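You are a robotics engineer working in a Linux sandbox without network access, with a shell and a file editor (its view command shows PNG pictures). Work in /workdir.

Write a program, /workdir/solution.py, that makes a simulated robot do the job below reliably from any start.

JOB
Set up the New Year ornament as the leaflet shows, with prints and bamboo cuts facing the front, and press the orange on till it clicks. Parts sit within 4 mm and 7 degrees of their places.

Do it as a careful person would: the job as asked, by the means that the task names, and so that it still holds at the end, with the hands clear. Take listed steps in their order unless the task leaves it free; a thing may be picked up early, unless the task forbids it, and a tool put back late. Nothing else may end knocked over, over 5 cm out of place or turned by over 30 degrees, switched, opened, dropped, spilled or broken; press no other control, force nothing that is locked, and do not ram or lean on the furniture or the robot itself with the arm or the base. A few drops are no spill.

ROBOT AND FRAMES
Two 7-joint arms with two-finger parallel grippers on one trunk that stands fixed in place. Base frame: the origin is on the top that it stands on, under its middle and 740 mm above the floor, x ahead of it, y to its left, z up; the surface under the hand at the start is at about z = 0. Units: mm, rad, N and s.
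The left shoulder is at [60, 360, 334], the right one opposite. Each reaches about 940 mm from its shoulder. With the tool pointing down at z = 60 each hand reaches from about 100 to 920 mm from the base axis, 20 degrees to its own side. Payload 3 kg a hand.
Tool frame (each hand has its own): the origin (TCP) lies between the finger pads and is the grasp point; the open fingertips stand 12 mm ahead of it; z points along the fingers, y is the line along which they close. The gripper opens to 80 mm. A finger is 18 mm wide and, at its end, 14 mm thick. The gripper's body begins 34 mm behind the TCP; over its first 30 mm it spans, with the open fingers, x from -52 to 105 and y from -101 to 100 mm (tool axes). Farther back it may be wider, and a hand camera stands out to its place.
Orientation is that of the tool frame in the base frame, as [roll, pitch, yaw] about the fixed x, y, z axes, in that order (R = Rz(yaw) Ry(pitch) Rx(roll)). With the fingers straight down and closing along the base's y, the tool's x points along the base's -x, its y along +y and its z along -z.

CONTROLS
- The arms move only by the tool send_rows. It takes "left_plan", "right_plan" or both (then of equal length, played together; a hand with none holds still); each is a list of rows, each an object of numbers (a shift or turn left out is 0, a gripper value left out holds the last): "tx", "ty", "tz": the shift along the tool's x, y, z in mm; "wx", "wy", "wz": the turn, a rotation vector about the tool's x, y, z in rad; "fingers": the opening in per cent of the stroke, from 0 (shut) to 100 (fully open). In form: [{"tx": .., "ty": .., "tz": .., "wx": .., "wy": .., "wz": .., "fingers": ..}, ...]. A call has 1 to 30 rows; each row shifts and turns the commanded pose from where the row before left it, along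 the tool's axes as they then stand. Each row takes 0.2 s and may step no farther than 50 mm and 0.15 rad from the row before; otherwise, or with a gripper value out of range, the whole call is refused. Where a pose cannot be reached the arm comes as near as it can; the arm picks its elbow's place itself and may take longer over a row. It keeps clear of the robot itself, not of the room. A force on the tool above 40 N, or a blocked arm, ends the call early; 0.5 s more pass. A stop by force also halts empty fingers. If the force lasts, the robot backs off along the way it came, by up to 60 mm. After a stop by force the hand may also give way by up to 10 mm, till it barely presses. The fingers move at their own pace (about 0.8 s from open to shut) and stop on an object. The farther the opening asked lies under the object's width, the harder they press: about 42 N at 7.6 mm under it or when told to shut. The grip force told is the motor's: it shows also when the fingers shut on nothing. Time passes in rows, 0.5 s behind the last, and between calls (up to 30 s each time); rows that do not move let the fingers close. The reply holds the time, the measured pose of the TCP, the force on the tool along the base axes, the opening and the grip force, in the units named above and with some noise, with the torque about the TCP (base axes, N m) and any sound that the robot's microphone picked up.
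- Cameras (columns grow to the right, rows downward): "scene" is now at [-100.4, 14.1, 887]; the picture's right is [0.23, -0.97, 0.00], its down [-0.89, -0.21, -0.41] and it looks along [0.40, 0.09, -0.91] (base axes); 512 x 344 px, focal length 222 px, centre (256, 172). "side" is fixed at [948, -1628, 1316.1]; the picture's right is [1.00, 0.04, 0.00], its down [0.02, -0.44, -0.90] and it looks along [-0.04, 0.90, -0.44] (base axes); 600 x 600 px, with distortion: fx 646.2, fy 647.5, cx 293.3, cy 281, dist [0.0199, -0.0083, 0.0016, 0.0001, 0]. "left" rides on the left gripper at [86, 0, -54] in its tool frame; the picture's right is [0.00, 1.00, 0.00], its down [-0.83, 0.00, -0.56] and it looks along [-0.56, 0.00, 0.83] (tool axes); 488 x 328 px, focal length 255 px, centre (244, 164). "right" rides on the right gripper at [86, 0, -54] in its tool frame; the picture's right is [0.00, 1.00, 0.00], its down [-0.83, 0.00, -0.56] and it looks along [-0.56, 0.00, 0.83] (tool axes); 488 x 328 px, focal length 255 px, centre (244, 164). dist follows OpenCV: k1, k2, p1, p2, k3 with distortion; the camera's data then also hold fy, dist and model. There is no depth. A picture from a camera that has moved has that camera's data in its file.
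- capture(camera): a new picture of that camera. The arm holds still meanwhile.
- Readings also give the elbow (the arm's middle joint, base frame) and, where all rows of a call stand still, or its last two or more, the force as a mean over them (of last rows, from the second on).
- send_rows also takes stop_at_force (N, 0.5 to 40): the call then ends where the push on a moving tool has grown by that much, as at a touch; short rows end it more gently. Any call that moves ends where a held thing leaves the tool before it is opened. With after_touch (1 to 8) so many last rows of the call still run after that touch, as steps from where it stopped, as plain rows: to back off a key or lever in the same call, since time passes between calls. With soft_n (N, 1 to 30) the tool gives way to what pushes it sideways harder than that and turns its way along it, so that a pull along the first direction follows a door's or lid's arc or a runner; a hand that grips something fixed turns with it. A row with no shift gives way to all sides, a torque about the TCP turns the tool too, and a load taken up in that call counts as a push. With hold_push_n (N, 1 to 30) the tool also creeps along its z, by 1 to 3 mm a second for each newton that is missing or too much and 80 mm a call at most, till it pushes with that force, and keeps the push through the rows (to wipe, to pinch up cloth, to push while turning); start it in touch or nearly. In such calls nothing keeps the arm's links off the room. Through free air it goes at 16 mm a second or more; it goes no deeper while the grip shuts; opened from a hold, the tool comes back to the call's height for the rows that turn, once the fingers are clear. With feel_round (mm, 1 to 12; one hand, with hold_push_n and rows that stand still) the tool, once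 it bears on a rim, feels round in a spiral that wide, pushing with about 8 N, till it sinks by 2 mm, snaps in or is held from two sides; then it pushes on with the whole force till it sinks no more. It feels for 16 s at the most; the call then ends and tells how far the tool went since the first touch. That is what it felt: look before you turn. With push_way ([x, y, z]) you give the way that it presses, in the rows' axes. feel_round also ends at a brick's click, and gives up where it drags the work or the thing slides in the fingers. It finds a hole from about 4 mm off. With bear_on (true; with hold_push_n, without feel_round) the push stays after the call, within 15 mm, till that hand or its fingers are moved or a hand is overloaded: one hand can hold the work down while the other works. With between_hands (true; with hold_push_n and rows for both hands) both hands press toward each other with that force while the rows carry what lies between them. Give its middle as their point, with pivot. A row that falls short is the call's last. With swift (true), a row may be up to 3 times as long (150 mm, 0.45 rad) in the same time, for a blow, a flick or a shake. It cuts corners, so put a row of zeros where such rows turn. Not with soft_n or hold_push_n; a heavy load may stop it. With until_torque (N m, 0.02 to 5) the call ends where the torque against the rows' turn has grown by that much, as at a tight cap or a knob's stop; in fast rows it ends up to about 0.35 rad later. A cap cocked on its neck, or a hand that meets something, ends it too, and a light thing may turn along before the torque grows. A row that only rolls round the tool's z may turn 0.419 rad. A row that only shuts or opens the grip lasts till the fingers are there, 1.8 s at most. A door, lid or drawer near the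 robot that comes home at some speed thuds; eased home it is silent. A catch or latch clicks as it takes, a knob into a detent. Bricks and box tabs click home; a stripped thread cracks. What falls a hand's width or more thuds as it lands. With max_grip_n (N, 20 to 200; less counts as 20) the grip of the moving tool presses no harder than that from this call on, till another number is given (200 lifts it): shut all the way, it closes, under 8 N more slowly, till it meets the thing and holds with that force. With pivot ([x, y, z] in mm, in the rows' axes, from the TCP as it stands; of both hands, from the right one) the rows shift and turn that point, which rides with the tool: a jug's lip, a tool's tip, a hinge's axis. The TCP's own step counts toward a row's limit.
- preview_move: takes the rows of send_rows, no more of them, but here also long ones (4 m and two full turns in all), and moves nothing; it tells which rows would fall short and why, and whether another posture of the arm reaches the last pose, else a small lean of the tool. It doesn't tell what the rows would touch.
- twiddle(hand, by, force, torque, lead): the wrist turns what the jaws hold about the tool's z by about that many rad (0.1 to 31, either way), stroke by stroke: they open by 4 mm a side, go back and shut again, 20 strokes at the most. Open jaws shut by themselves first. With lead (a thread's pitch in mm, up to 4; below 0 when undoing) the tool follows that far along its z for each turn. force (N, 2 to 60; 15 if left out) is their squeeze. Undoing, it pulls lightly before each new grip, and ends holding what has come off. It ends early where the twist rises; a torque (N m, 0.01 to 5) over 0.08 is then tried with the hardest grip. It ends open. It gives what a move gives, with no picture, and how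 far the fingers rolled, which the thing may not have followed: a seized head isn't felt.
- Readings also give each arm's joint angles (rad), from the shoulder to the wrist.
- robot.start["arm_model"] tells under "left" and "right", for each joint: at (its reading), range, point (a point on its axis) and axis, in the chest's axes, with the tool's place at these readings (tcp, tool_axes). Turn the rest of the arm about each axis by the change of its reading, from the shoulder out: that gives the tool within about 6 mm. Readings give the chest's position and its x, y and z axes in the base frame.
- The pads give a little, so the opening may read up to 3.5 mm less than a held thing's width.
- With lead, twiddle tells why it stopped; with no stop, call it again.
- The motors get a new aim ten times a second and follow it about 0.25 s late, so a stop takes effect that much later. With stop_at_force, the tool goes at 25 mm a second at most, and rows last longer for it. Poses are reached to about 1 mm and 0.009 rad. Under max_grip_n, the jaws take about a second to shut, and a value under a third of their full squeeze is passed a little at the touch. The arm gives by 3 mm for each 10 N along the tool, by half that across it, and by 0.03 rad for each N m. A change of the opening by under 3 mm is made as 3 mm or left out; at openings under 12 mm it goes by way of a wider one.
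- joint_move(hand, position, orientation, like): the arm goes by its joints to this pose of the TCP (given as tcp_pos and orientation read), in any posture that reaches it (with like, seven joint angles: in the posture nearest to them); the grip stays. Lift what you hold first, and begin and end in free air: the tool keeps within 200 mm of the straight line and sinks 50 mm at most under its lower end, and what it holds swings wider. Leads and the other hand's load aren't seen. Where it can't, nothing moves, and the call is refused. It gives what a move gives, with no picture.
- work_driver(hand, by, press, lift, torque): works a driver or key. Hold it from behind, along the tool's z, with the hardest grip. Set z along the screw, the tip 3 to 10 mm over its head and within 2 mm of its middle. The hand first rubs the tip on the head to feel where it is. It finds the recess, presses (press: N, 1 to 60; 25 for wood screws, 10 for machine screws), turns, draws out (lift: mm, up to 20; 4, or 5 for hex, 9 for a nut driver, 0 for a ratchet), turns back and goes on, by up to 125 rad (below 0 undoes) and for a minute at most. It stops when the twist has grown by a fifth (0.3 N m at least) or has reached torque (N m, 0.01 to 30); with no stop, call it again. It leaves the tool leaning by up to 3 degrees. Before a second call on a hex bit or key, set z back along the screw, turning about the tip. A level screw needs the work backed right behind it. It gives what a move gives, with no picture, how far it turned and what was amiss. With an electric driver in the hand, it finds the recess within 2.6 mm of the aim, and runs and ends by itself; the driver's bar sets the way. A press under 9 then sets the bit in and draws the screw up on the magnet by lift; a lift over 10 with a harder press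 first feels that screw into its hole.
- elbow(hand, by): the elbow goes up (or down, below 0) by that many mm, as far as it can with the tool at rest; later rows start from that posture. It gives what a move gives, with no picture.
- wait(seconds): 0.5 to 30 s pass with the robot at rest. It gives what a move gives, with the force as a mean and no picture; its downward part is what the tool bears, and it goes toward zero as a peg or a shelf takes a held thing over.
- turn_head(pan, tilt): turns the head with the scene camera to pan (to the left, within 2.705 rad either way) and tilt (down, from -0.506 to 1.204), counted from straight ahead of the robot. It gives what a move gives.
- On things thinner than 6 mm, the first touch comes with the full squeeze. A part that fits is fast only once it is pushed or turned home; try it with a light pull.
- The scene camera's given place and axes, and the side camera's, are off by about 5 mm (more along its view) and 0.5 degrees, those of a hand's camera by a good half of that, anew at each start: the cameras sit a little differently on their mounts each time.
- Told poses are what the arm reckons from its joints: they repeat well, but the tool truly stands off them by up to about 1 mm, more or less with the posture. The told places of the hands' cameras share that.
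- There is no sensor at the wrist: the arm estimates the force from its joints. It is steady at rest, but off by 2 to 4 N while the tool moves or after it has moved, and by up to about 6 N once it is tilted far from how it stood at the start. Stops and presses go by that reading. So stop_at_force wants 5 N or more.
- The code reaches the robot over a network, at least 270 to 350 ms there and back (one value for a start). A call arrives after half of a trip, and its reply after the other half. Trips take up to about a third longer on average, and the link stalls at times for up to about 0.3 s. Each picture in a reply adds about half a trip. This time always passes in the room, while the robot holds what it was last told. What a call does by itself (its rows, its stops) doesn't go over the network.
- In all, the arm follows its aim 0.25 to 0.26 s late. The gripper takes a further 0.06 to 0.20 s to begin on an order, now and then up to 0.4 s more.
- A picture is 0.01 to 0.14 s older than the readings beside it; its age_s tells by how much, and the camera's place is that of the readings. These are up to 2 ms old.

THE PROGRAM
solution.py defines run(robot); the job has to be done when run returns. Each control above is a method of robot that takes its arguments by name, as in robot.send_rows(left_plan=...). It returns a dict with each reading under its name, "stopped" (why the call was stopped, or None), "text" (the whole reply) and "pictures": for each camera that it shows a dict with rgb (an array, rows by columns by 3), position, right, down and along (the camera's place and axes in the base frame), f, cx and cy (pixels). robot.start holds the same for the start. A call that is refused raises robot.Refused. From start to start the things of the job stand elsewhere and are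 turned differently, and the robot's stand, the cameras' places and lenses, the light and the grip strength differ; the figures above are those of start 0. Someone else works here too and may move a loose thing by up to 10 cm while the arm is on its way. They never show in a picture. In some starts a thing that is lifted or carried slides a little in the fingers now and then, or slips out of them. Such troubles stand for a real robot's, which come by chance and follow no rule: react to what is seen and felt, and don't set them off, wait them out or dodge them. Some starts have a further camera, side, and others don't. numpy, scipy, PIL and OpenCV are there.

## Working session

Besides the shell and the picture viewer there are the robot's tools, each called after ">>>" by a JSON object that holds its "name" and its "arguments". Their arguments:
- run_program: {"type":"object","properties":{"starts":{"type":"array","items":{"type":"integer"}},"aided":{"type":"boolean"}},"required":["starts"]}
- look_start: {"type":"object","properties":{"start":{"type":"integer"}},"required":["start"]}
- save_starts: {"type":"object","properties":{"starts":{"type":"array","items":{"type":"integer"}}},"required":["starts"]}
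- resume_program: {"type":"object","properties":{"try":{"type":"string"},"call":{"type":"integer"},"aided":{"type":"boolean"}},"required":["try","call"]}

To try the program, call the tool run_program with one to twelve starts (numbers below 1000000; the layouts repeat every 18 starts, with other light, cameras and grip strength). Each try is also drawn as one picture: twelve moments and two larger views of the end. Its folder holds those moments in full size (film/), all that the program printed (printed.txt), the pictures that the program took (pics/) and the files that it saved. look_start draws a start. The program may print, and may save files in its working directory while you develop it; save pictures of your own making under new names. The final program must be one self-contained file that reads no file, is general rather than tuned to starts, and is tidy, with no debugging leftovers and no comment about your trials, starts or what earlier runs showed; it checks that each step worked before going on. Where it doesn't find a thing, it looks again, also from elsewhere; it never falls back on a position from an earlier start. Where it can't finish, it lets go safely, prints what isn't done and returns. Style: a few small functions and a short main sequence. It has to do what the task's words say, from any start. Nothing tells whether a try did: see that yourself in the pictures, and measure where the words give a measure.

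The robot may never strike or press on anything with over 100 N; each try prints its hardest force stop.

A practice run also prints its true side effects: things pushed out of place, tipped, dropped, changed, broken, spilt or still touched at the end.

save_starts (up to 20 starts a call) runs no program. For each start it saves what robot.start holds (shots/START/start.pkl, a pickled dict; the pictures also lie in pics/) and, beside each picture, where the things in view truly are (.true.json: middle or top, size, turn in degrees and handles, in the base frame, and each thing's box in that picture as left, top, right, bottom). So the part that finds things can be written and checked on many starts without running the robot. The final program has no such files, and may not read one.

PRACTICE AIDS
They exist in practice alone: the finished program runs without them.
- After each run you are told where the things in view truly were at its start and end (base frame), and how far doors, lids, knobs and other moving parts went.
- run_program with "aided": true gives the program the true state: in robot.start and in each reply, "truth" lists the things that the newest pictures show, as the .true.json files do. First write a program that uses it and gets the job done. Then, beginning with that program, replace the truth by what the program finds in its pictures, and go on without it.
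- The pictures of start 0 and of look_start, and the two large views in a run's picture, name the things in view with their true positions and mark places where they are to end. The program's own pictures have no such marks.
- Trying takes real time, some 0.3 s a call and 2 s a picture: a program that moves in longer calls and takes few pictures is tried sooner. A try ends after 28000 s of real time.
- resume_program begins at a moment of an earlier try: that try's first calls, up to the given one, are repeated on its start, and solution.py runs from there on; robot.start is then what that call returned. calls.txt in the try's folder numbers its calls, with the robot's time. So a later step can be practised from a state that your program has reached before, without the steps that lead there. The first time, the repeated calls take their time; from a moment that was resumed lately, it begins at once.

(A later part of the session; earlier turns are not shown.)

View /workdir/pics/leaf.png

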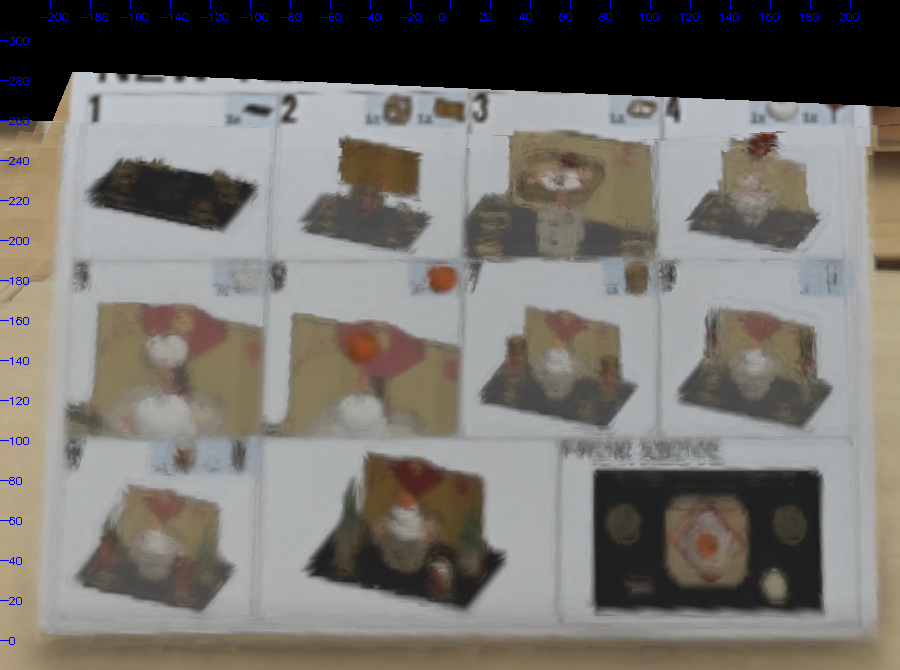

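```bash
cd /workdir && ls && wc -l src/* && cat build.py && cat ed.py && cat dev_log.py
```

```text
__pycache__
_joined.py
build.py
calib.py
dev_log.py
dev_probe.py
dev_slip.py
dev_survey.py
devlib.py
dims.py
ed.py
kin.py
lay.py
layouts.pkl
leaf.npy
lib.py
m1.py
m2.py
measure.py
mont.py
o1.txt
o2.txt
old
ortho.py
pics
r1.py
r2.py
r3.py
r4.py
refine.py
runs
shots
show.py
show2.py
solution.py
src
start0
t1.py
t10.py
t11.py
t12.py
t13.py
t14.py
t15.py
t16.py
t17.py
t18.py
t19.py
t2.py
t20.py
t21.py
t3.py
t30.py
t31.py
t32.py
t33.py
t34.py
t35.py
t36.py
t37.py
t4.py
t5.py
t6.py
t7.py
t8.py
t9.py
  101 src/a_base.py
  119 src/b_shape.py
  160 src/c_parts.py
  229 src/d_vision.py
  102 src/e_arm.py
  255 src/f_motion.py
  251 src/g_find.py
  139 src/h_grasp.py
  169 src/i_job.py
  144 src/j_main.py
 1669 total
"""python build.py [dev.py ...]: joins src/*.py (and any dev files) into solution.py"""
import glob,sys
parts=[open(f).read().strip('\n') for f in sorted(glob.glob('/workdir/src/*.py'))+sys.argv[1:]]
text='\n\n\n'.join(parts)+'\n'
if len(sys.argv)==1: text=''.join(l for l in text.splitlines(True) if not l.lstrip().startswith('LOG('))
open('/workdir/solution.py','w').write(text)
def sub(f,a,b):
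    f='/workdir/'+f; s=open(f).read(); assert a in s,(f,a); open(f,'w').write(s.replace(a,b,1))
def between(f,a,b,new):
    """replaces from the start of a up to the start of b (None: the end)"""
    f='/workdir/'+f; s=open(f).read(); i=s.index(a); j=len(s) if b is None else s.index(b,i+1); open(f,'w').write(s[:i]+new+s[j:])
import pickle,time,traceback
np.set_printoptions(precision=1,suppress=True,linewidth=200)
_NAMES={'lacquer board':'board','offering stand foot':'foot','offering tray':'tray','straw tub':'tub','bamboo bundle':'bamboo','sake barrel':'barrel','gold screen':'screen','red fan':'fan','greeting plaque':'plaque','toy orange':'orange','ornament holder':'holder'}
_S=dict(truth=[],n=0,t0=time.time(),log=open('log.txt','w'),shots=0)
def _p(*a): print(*a,file=_S['log'],flush=True)
def _truth_err(thing):
    T=thing.world(); c=apply(T,thing.shape.middle)
    u=[u for u in _S['truth'] if _NAMES.get(u['name'],u['name'])==thing.name]
    if not u: return ''
    u=min(u,key=lambda u:norm(u['centre']-c)); p=thing.kind.period or 1e-3
    return 'err %s yaw %.0f tilt %.0f/%s'%(c-u['centre'],(yaw_of(T)/DEG-u['yaw']+p/2)%p-p/2,np.arccos(min(T[2,2],1))/DEG,u['tilt'])
def LOG(what,cell,t,shots,seat=None):
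    if shots is None: return _p('       ',what,'c%d'%_S.get('calls',0) if 'TROUBLE' in what else '')
    _S['n']+=1; n=_S['n']; head='%3d c%d t%.0f'%(n,_S.get('calls',0),time.time()-_S['t0'])
    if t is None:
        for t in cell.things: _p(head,what,t.name,t.world()[:3,3],'%.0f'%(yaw_of(t.world())/DEG),_truth_err(t))
        return
    m=''
    if shots:
        m='merit %.2f '%seen(cell,shots,t)+' '.join('%s%.2f/%d'%(s.arm.side[0],*support([s],[t],cell.things)) for s in shots)
        state=dict(what=what,thing=cell.things.index(t),base=cell.things.index(seat.base) if seat else None,things=[(x.name,x.world()) for x in cell.things],truth=_S['truth'],
                   shots=[dict(side=s.arm.side,jpg=cv2.imencode('.png',s.raw)[1],f=s.f,centre=s.centre,stance=s.stance.T,tool=s.tool,mount=s.arm.mount.T,gain=s.arm.gain,balls=s.balls,table=s.table,width=s.width,load=s.arm.load is t) for s in shots])
        pickle.dump(state,open('s%03d.pkl'%n,'wb'))
    arm=[a for a in cell.arms if a.load is t]
    _p(head,t.name,what,m,'miss',seat.miss() if seat else '',_truth_err(t) if shots else '','slip %s'%(twist(t.T@inv(_S.get('held',t.T)))*[1,1,1,57,57,57]) if arm and shots else '')
    if arm and 'held' not in _S: _S['held']=t.T
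    if 'gripped' in what: _S.pop('held',0)
_run,_init,_call=run,Shot.__init__,Cell.call
def _keep(self,arm,picture,*a):
    _init(self,arm,picture,*a); self.raw=picture['rgb']; self.tool=arm.tool; self.width=arm.width
Shot.__init__=_keep
def _logged(self,control,**k):
    h=len(self.heard)
    try: r=_call(self,control,**k)
    except NoWay as e:
        if control=='joint_move':
            arm=self.arms[k['hand']=='right']
            _p('    REFUSED',arm.side,'from',np.round(arm.q,2).tolist(),'to',np.round(k['like'],2).tolist(),'other',np.round(self.other(arm).q,2).tolist(),'room',self.room(arm,np.array(k['like'])),'load',arm.load and arm.load.name,str(e)[-60:])
        raise
    finally: _S['calls']=_S.get('calls',0)+1
    if r: _p('    stopped:',control,r[:90])
    if self.heard[h:]: _p('    heard:',self.heard[h:])
    return r
Cell.call=_logged
def run(robot):
    cap=robot.capture
    def capture(**k):
        r=cap(**k); _S['calls']=_S.get('calls',0)+1
        for t in r.get('truth') or []:
            same=[u for u in _S['truth'] if u['name']==t['name']]
            if len(same)>=(2 if t['name'] in('straw tub','bamboo bundle') else 1) or any(norm(np.subtract(u['centre'],t['centre']))<15 for u in same):
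                seen_now=[x['centre'] for x in r['truth'] if x is not t]
                same=[u for u in same if u['centre'] not in seen_now] or same
                _S['truth'].remove(min(same,key=lambda u:norm(np.subtract(u['centre'],t['centre']))))
            _S['truth']=_S['truth']+[t]
        return r
    robot.capture=capture
    try: _run(robot)
    except Exception:
        _p(traceback.format_exc()); print(traceback.format_exc()[-400:])
```

```bash
cd /workdir && cat src/a_base.py src/b_shape.py src/c_parts.py
```

```text
"""Sets up the New Year ornament.

Every thing is known as a small mesh. The hands' cameras find the meshes by colour and fit them by their
edges. One hand carries a part while the other hand's camera watches it go into its place.
Lengths are in mm and angles in rad; a pose is a 4 x 4 matrix, and the front of a thing is its -y.
"""
import copy
import functools
import itertools

import cv2
import numpy as np
from scipy.sparse.csgraph import dijkstra
from scipy.spatial import ConvexHull
from scipy.spatial.transform import Rotation

DEG = np.pi / 180
X, Y, Z = np.eye(3)
DICE = np.random.default_rng(0)


class Trouble(Exception):
    """A step did not work out."""


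class NoWay(Trouble):
    """An arm cannot get there."""


class Lost(Trouble):
    """A thing has to be looked for again."""

    def __init__(self, thing):
        super().__init__(f'the {thing.name} is not where it was')
        thing.lost = True


# ---------------------------------------------------------------- poses

def frame(axes, origin):
    """Poses from rotation matrices and origins."""
    T = np.zeros(np.broadcast_shapes(np.shape(axes)[:-2], np.shape(origin)[:-1]) + (4, 4))
    T[..., :3, :3], T[..., :3, 3], T[..., 3, 3] = axes, origin, 1
    return T


def spin(axis, angle):
    """Rotation matrices about a unit axis."""
    K, angle = np.cross(np.eye(3), axis), np.asarray(angle)[..., None, None]
    return np.eye(3) + np.sin(angle) * K + (1 - np.cos(angle)) * (K @ K)


def pose(shift=(0, 0, 0), turn=(0, 0, 0)):
    return frame(Rotation.from_rotvec(turn).as_matrix(), shift)


def flat(x=0, y=0, z=0, yaw=0):
    return frame(spin(Z, yaw), np.stack(np.broadcast_arrays(x, y, z), -1))


def inv(T):
    axes = np.swapaxes(T[..., :3, :3], -1, -2)
    return frame(axes, -(axes @ T[..., :3, 3:])[..., 0])


def apply(T, points):
    """The points (or one point) as carried by each pose."""
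    if np.ndim(points) == 1:
        return T[..., :3, :3] @ points + T[..., :3, 3]
    return points @ np.swapaxes(T[..., :3, :3], -1, -2) + T[..., None, :3, 3]


def twist(T):
    """Shift and rotation vector of a pose."""
    return np.r_[T[:3, 3], Rotation.from_matrix(T[:3, :3]).as_rotvec()]


def apart(A, B):
    """Distance and angle between two poses."""
    return norm(twist(inv(A) @ B).reshape(2, 3))


def yaw_of(T):
    return np.arctan2(T[1, 0] - T[0, 1], T[0, 0] + T[1, 1])


def dot(a, b):
    return np.einsum('...k,...k->...', a, b)


def norm(v):
    return np.sqrt(dot(v, v))


def unit(v):
    return v / np.maximum(norm(v), 1e-9)[..., None]


def grid(*values):
    """All combinations of the values, a row each."""
    return np.array(list(itertools.product(*values)), float)
# ---------------------------------------------------------------- meshes and blocks

def circle(r, n=32):
    a = np.arange(n) * 2 * np.pi / n
    return r * np.c_[np.cos(a), np.sin(a)]


def arc(r, half_angle, n=13):
    """Points on a circle, left and right of its top."""
    a = np.linspace(half_angle, -half_angle, n)
    return r * np.c_[np.sin(a), np.cos(a)]


def rect(a, b):
    return np.array([[a, -b], [a, b], [-a, b], [-a, -b]], float)


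def octagon(half, cut):
    corner = np.array([[half, half - cut], [half - cut, half]])
    return np.vstack([corner @ spin(Z, k * np.pi / 2)[:2, :2].T for k in range(4)])


def loft(*rows, at=np.eye(4)):
    """A skin over rows of (outline, height, colour up to the next outline), running out, up and in."""
    points = np.array([np.c_[line, np.broadcast_to(z, len(line))] for line, z, _ in rows])
    return apply(at, points), np.array([colour for _, _, colour in rows[:-1]], float)


def lathe(*rows, at=np.eye(4), n=32):
    return loft(*[(circle(r, n), z, colour) for r, z, colour in rows], at=at)


def slab(line, low, high, side, top=None, at=np.eye(4)):
    top, hub = top or side, line * 0 + line.mean(0)
    return loft((hub, low, side), (line, low, side), (line, high, top), (hub, high, top), at=at)


def tube(outer, inner, low, high, side, top, inside, at=np.eye(4)):
    rows = (outer, low, side), (outer, high, top), (inner, high, inside), (inner, low, top), (outer, low, top)
    return loft(*rows, at=at)


def cast(faces, rays):
    """The nearest triangle along each ray from the origin, and 1 / its depth (0 for a miss)."""
    if not len(faces):
        return np.zeros(len(rays), int), np.zeros(len(rays))
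    solve = np.linalg.inv(faces).transpose(2, 0, 1).astype(np.float32)
    a, b, c = rays.astype(np.float32) @ solve.transpose(0, 2, 1)
    nearness = (a + b + c) * (np.minimum(np.minimum(a, b), c) >= 0)
    return nearness.argmax(1), nearness.max(1)


class Shape:
    """Coloured triangles, the edges that may show in a picture, and dots spread over the surface."""
    SIDES = unit(np.delete(grid(*[(-1, 0, 1)] * 3), 13, 0))

    def __init__(self, *skins):
        faces, colours, ends, sides, marked = [], [], [], [], []
        for points, colour in skins:
            ahead = np.roll(points, -1, 1)
            normal = unit(np.cross(ahead[1:] - points[:-1], points[1:] - ahead[:-1]))
            for corners in ((points[:-1], ahead[:-1], ahead[1:]), (points[:-1], ahead[1:], points[1:])):
                faces.append(np.stack(corners, 2).reshape(-1, 3, 3))
                colours.append(np.repeat(colour, points.shape[1], 0))
            change = np.r_[True, (colour[1:] != colour[:-1]).any(1), True]
            padded = np.concatenate([normal[:1], normal, normal[-1:]])
            ends += [np.stack([points, ahead], 2), np.stack([points[:-1], points[1:]], 2)]
            sides += [np.stack([padded[:-1], padded[1:]], 2), np.stack([np.roll(normal, 1, 1), normal], 2)]
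            marked += [np.repeat(change, points.shape[1]), np.zeros(normal[..., 0].size, bool)]
        faces, colours = np.concatenate(faces), np.concatenate(colours)
        span = np.cross(faces[:, 1] - faces[:, 0], faces[:, 2] - faces[:, 0]) / 2
        real = norm(span) > 1e-6
        self.faces, self.colours, self.normals = faces[real], colours[real], unit(span[real])
        self.ends, self.sides = (np.concatenate([a.reshape(-1, 2, 3) for a in part]) for part in (ends, sides))
        self.marked = np.concatenate(marked) | (dot(self.sides[:, 0], self.sides[:, 1]) < 0.75)
        self.corners = np.unique(self.faces.reshape(-1, 3).round(1), axis=0)
        self.middle = (self.corners.min(0) + self.corners.max(0)) / 2
        self.radius = norm(self.corners - self.middle).max()
        self.scatter(norm(span[real]))

    def scatter(self, areas, n=1500):
        """Spreads the dots evenly, and notes for each of SIDES which of them the shape does not hide from there."""
        a, b, c = np.outer([0.8191725, 0.6710436, 0.5497005], np.arange(n) + 0.5) % 1
        which = np.searchsorted(np.cumsum(areas), a * areas.sum())
        self.dots = np.einsum('cn,nck->nk', [1 - b ** 0.5, b ** 0.5 * c, b ** 0.5 * (1 - c)], self.faces[which])
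        self.dot_faces, self.area, self.shown = which, areas.sum(), np.zeros((len(self.SIDES), n), bool)
        for side, shown in zip(self.SIDES, self.shown):
            eye = self.middle + 6 * self.radius * side
            faces, rays = self.faces - eye, self.dots - eye
            nearness = cast(faces[dot(self.normals, faces[:, 0]) < -1e-3], rays)[1]
            shown[:] = (nearness < 1 + 0.05 / norm(rays)) | (abs(dot(self.normals[which], unit(rays)) - 0.1) < 0.2)

    def lit(self, T, faces):
        """The faces' colours under light from above."""
        return self.colours[faces] * (1 - np.outer(1 - self.normals[faces] @ T[2, :3], [0.31, 0.365, 0.44]))


def block(a, b, low, high, at=np.eye(4), corner=0, wall=1000):
    """Something to keep clear of: a box of half sizes a and b, perhaps with round corners or hollow."""
    return at @ flat(z=(low + high) / 2), np.array([a, b, (high - low) / 2]), corner, wall


def drum(r, low, high, at=np.eye(4)):
    return block(r, r, low, high, at, corner=r)


def clearance(spheres, blocks, floor=0, far=50):
    """Least distance of each set of balls from the blocks and a level floor, up to `far`."""
    centres, radii = spheres.reshape(-1, 4)[:, :3], spheres.reshape(-1, 4)[:, 3]
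    least = np.minimum(centres[:, 2] - radii - floor, far)
    low = np.flatnonzero(centres[:, 2] - radii < far + max([T[2, 3] + abs(T[2, :3]) @ h for T, h, _, _ in blocks] + [0]))
    for T, half, corner, wall in blocks:
        near = low[norm(centres[low] - T[:3, 3]) - radii[low] < norm(half) + far]
        x, y, z = (abs((centres[near] - T[:3, 3]) @ T[:3, :3]) - half + [corner, corner, 0]).T
        side = np.where((x > 0) & (y > 0), np.hypot(x, y), np.maximum(x, y)) - corner
        side = np.maximum(side, -side - wall)
        distance = np.where((side > 0) & (z > 0), np.hypot(side, z), np.maximum(side, z))
        least[near] = np.minimum(least[near], distance - radii[near])
    return least.reshape(spheres.shape[:-1]).min(-1)
# ---------------------------------------------------------------- the things

PAD = 55
TABLE, BLACK, INK, WHITE, PAPER = (190, 165, 125), (51, 51, 51), (70, 60, 50), (209, 210, 206), (197, 193, 189)
GOLD, BRASS, GILT, RED, ORANGE = (190, 155, 72), (74, 58, 30), (210, 164, 77), (185, 60, 55), (195, 116, 48)
WOOD, BEECH, DIM_WOOD, BROWN = (187, 168, 130), (160, 133, 97), (128, 113, 86), (140, 110, 75)
STRAW, ROPE, CREAM, SHADE = (160, 134, 85), (85, 72, 44), (196, 186, 153), (82, 68, 50)
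GREEN, PINE, CUT, PITH = (75, 129, 62), (46, 62, 43), (218, 215, 172), (180, 172, 122)
UPRIGHT = pose(turn=(np.pi / 2, 0, 0))
LEAN = pose((0, -96, 0), (65 * DEG, 0, 0))
POLES = ((0, 6, 92), (-5.3, -3.1, 74), (5.3, -3.1, 60))
RINGS = ((-100, 18, 19), (100, 18, 19), (80, -50, 17))
BOARD_TOP = 14
ALL_ROUND, ACROSS, ALONG = range(0, 360, 10), (0, 180), (90, 270)


class Kind:
    """A mesh, its blocks, and its holds: (point, width, headings of the hand, dislike).

    `period` is the turn in degrees after which it looks the same, 0 for a round thing; `yaws` are the ways
    it may face, and `rests` the ways it may lie after a fall."""
    origin = np.eye(4)

    def __init__(self, name, skins, blocks, holds=(), period=360, yaws=None, rests=()):
        self.name, self.skins, self.blocks, self.holds, self.period = name, skins, blocks, holds, period
        self.shape, self.yaws, self.rests = Shape(*skins), np.array(yaws or range(0, period or 1, 15)) * DEG, rests


def joined(members):
    """One kind for a group of (kind, pose). It stands for the first of them."""
    skins = [(apply(T, points), colours) for kind, T in members for points, colours in kind.skins]
    (first, T), *others = members
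    group = Kind(first.name, skins, [], period=360 if others or T[2, 2] < 0.9 else first.period)
    group.origin = T
    return group


def on_side(radius, length, step):
    """The poses of a thing that lies on its side, rolled by steps of so many degrees."""
    return flat(z=radius) @ UPRIGHT @ flat(z=-length / 2, yaw=np.arange(0, 360, step) * DEG)


def clips(y, low, high, side, top):
    return [slab(rect(10, 1.7), low, high, side, top, flat(x, y + k)) for x in (-60, 60) for k in (-4.8, 4.8)]


def turned(colour, radii, heights):
    return lathe(*[(r, z, colour) for r, z in zip(radii, heights)], n=40)


def pole(x, y, z):
    outer, inner = circle(5.3, 16), circle(3.3, 16)
    return loft((outer, 28, GREEN), (outer, z + 1.6 * outer[:, 1], CUT), (inner, z + 1.6 * inner[:, 1], PITH),
                (inner * 0, z, PITH), at=flat(x, y))


def hold_on_poles(heading):
    across = spin(Z, heading * DEG)[:, 1]
    offsets = np.array(POLES) @ across
    middle = 56 * Z + across * (offsets.max() + offsets.min()) / 2
    return middle, np.ptp(offsets) + 10.4, [heading], (heading % 60 > 0) / 2


BOARD = Kind('board', [
    slab(rect(137.8, 81.8), -1, 13, BLACK), slab(octagon(22.8, 5), 14, 21, BLACK), *clips(70, 14, 31, BRASS, GOLD),
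    *[tube(circle(r + 2), circle(r), 14, 22, BRASS, GOLD, BRASS, flat(x, y)) for x, y, r in RINGS],
    tube(rect(16.5, 6), rect(14.4, 3.9), 14, 26, BRASS, GOLD, BRASS, flat(-80, -52)),
    *[slab(rect(2.5, 6.4), 14, 26.5, BRASS, GOLD, flat(x, 70)) for x in (-103.5, 103.5)]],
    [block(138, 82, 0, 14), block(23, 23, 0, 21), block(106, 7, 0, 32, flat(0, 70)), block(17, 6, 0, 27, flat(-80, -52)),
     *[drum(r + 2, 0, 22, flat(x, y)) for x, y, r in RINGS]], [((0, 0, 27.5), 45.6, ACROSS + ALONG, 0)])
HOLDER = Kind('holder', [
    slab(rect(130, 45), 0, 8, BEECH), *clips(30, 8, 28, BEECH, BEECH),
    tube(rect(9.5, 5.5), rect(7.3, 3.4), 8, 26, BEECH, BEECH, DIM_WOOD, flat(-50, -30)),
    tube(rect(16.5, 6), rect(14.4, 3.9), 8, 22, BEECH, BEECH, DIM_WOOD, flat(60, -30))],
    [block(130, 45, 0, 28)])
LEAFLET = Kind('leaflet', [
    slab(rect(210, 145.5) + [0, 145.5], -1.5, 0, PAPER, at=LEAN), slab(rect(210, 96), 0, 1.5, (163, 155, 144))],
    [block(215, 150, -60, 6, LEAN @ flat(0, 145.5)), block(215, 60, 0, 170, flat(0, 45))],
    yaws=range(-135, -40, 15))
FOOT = Kind('foot', [
    tube(octagon(27, 7.6), octagon(24.5, 6.2), 0, 44, WOOD, WOOD, DIM_WOOD), slab(octagon(24.5, 6.2), 0, 0.2, SHADE),
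    *[slab(circle(7, 16) + [0, 22], 26, 27.1, SHADE, at=flat(yaw=k * np.pi / 2) @ UPRIGHT) for k in range(4)]],
    [block(27, 27, 0, 44, corner=8)], [((0, 0, 30), 54, ACROSS + ALONG, 0)], period=90, rests=on_side(27, 44, 360))
SCREEN = Kind('screen', [
    slab(rect(99.9, 1.9), 0, 124.9, (115, 95, 78), INK), slab(rect(97.7, 60) + [0, 62.4], 0, 1.95, GILT, at=UPRIGHT),
    slab(circle(12.2, 16) + [64.3, 102.2], 1, 2, RED, at=UPRIGHT)],
    [block(100, 2, 0, 125)], [((-32, 0, 106), 4, [0], 0), ((32, 0, 106), 4, [180], 0), ((0, 0, 106), 4, ACROSS, 3)])
TRAY = Kind('tray', [
    loft((octagon(0, 0), 7.3, WOOD), (octagon(50, 16), 7.3, WOOD), (octagon(50, 16), 25, WOOD),
         (octagon(47, 14.2), 25, DIM_WOOD), (octagon(47, 14.2), 11, BEECH), (octagon(0, 0), 11, BEECH)),
    slab(octagon(22.8, 5), 0, 7.3, DIM_WOOD), lathe((45, 11.2, RED), (38, 11.2, WHITE), (0, 11.2, WHITE), n=4),
    slab(circle(6, 16), 11, 21.5, WOOD, at=flat(0, -5)),
    tube(rect(9.5, 5.5), rect(7.35, 3.45), 11, 29, (135, 50, 45), RED, (110, 35, 35), flat(0, 38))],
    [block(50, 50, 8, 25, corner=22, wall=3), block(50, 50, 8, 11, corner=22), drum(6, 0, 21.5, flat(0, -5)),
     block(9.5, 5.5, 11, 29, flat(0, 38))],
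    [((0, -5, 25.5), 12, ALL_ROUND, 0.5), ((0, -48.5, 25.5), 3, ACROSS, 0),
     ((-48.5, 0, 25.5), 3, ALONG, 0), ((48.5, 0, 25.5), 3, ALONG, 0)])
LARGE = Kind('large mochi', [
    turned(WHITE, (7, 22, 26.9, 29, 28, 26.9, 23.6, 17.9, 10, 5, 5, 4, 0),
           (0, 0, 1.8, 6.5, 14.4, 18.7, 22.6, 25.2, 25.7, 25.7, 32.2, 33.8, 33.8))],
    [drum(29, 0, 26), drum(5, 0, 34)], [((0, 0, 20), 58, ALL_ROUND, 0)], period=0)
FAN = Kind('fan', [
    slab(np.vstack([[0, 40], arc(56, 58 * DEG) + [0, 50]]), -1.5, 1.5, RED, at=UPRIGHT), slab(rect(5.9, 2), 0, 50, INK),
    slab(circle(11, 16) + [0, 89], 1, 1.7, GILT, at=UPRIGHT)],
    [block(6, 2, 0, 60), block(30, 1.5, 55, 106), block(48, 1.5, 68, 96)], [((0, 0, 88), 3, ACROSS, 0)])
SMALL = Kind('small mochi', [
    turned(WHITE, (6, 17.6, 21.1, 22.9, 22.1, 21.1, 18.5, 14.2, 8, 3.5, 3.5, 2.5, 0),
           (0, 0, 1.8, 5.5, 12.2, 15.6, 18.7, 20.9, 21.2, 21.2, 27.6, 29, 29))],
    [drum(23, 0, 22), drum(4, 0, 29)], [((0, 0, 17), 46, ALL_ROUND, 0)], period=0)
FRUIT = Kind('orange', [
    turned(ORANGE, (4, 7, 10.9, 13.8, 15.2, 14.5, 12.4, 8.8, 3, 0), (0, 0, 2.6, 6.2, 11, 15.8, 19.5, 22.5, 24.2, 24.2))],
    [drum(15, 0, 25)], [((0, 0, 16.5), 30, ALL_ROUND, 0)], period=0)
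TUB = Kind('tub', [
    lathe((0, 0, STRAW), (16.7, 0, STRAW), (17.2, 12.1, ROPE), (17.2, 15.5, STRAW), (17.2, 25.1, ROPE),
          (17.2, 28.5, STRAW), (17.1, 33.8, STRAW), (13.7, 33.8, ROPE), (12.8, 5, (46, 37, 23)), (0, 5, ROPE))],
    [drum(17, 0, 34)], [((0, 0, 30), 34, ALL_ROUND, 0)], period=0, rests=on_side(17, 34, 360))
BAMBOO = Kind('bamboo', [slab(circle(11.5), 0, 28, PINE), *[pole(*p) for p in POLES]],
              [drum(11.5, 0, 36), *[drum(5.2, 0, z + 8, flat(x, y)) for x, y, z in POLES]],
              [hold_on_poles(heading) for heading in ALL_ROUND], rests=on_side(11.5, 100, 40))
BARREL = Kind('barrel', [
    lathe((0, 0, CREAM), (14.3, 0, CREAM), (15.9, 10, BROWN), (15.9, 11.8, CREAM), (16.2, 21, CREAM),
          (15.5, 32.7, BROWN), (15.5, 34.7, CREAM), (15, 36, CREAM), (0, 36, CREAM)),
    loft(*[(-np.vstack([arc(16.4, 37 * DEG, 9), arc(15, 37 * DEG, 9)[::-1]]), z, RED) for z in (11.8, 32.4)])],
    [drum(16, 0, 36)], [((0, 0, 30), 32, ALL_ROUND, 0)], rests=on_side(16, 36, 60))
PLAQUE = Kind('plaque', [slab(rect(13, 2.5), 0, 66, WOOD)], [block(13, 2.5, 0, 66)],
              [((0, 0, 52), 26, ALONG, 0), ((0, 0, 52), 5, ACROSS, 0)])
SLOTS = {SCREEN: flat(0, 30, 8), FAN: flat(-50, -30, 8), PLAQUE: flat(60, -30, 8)}


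class Node:
    """A pose within a parent's; a fit to pictures may adjust it."""

    def __init__(self, T=np.eye(4), parent=None):
        self.T, self.parent = T, parent

    def chain(self):
        return (self.parent.chain() if self.parent else []) + [self]

    def world(self):
        return self.parent.world() @ self.T if self.parent else self.T

    def attach(self, parent, T=None):
        """Hands it to another parent, at the given pose in the base frame or where it is."""
        T = self.world() if T is None else T
        self.parent, self.T = parent, inv(parent.world()) @ T if parent else T


class Thing(Node):
    def __init__(self, kind, T=np.eye(4), parent=None):
        super().__init__(T, parent)
        self.kind, self.shape, self.name, self.lost = kind, kind.shape, kind.name, False

    def blocks(self):
        return [(self.world() @ T, *rest) for T, *rest in self.kind.blocks]

    def centre(self):
        return apply(self.world(), self.shape.middle)

    def upright(self):
        return self.world()[2, 2] > np.cos(15 * DEG)
```

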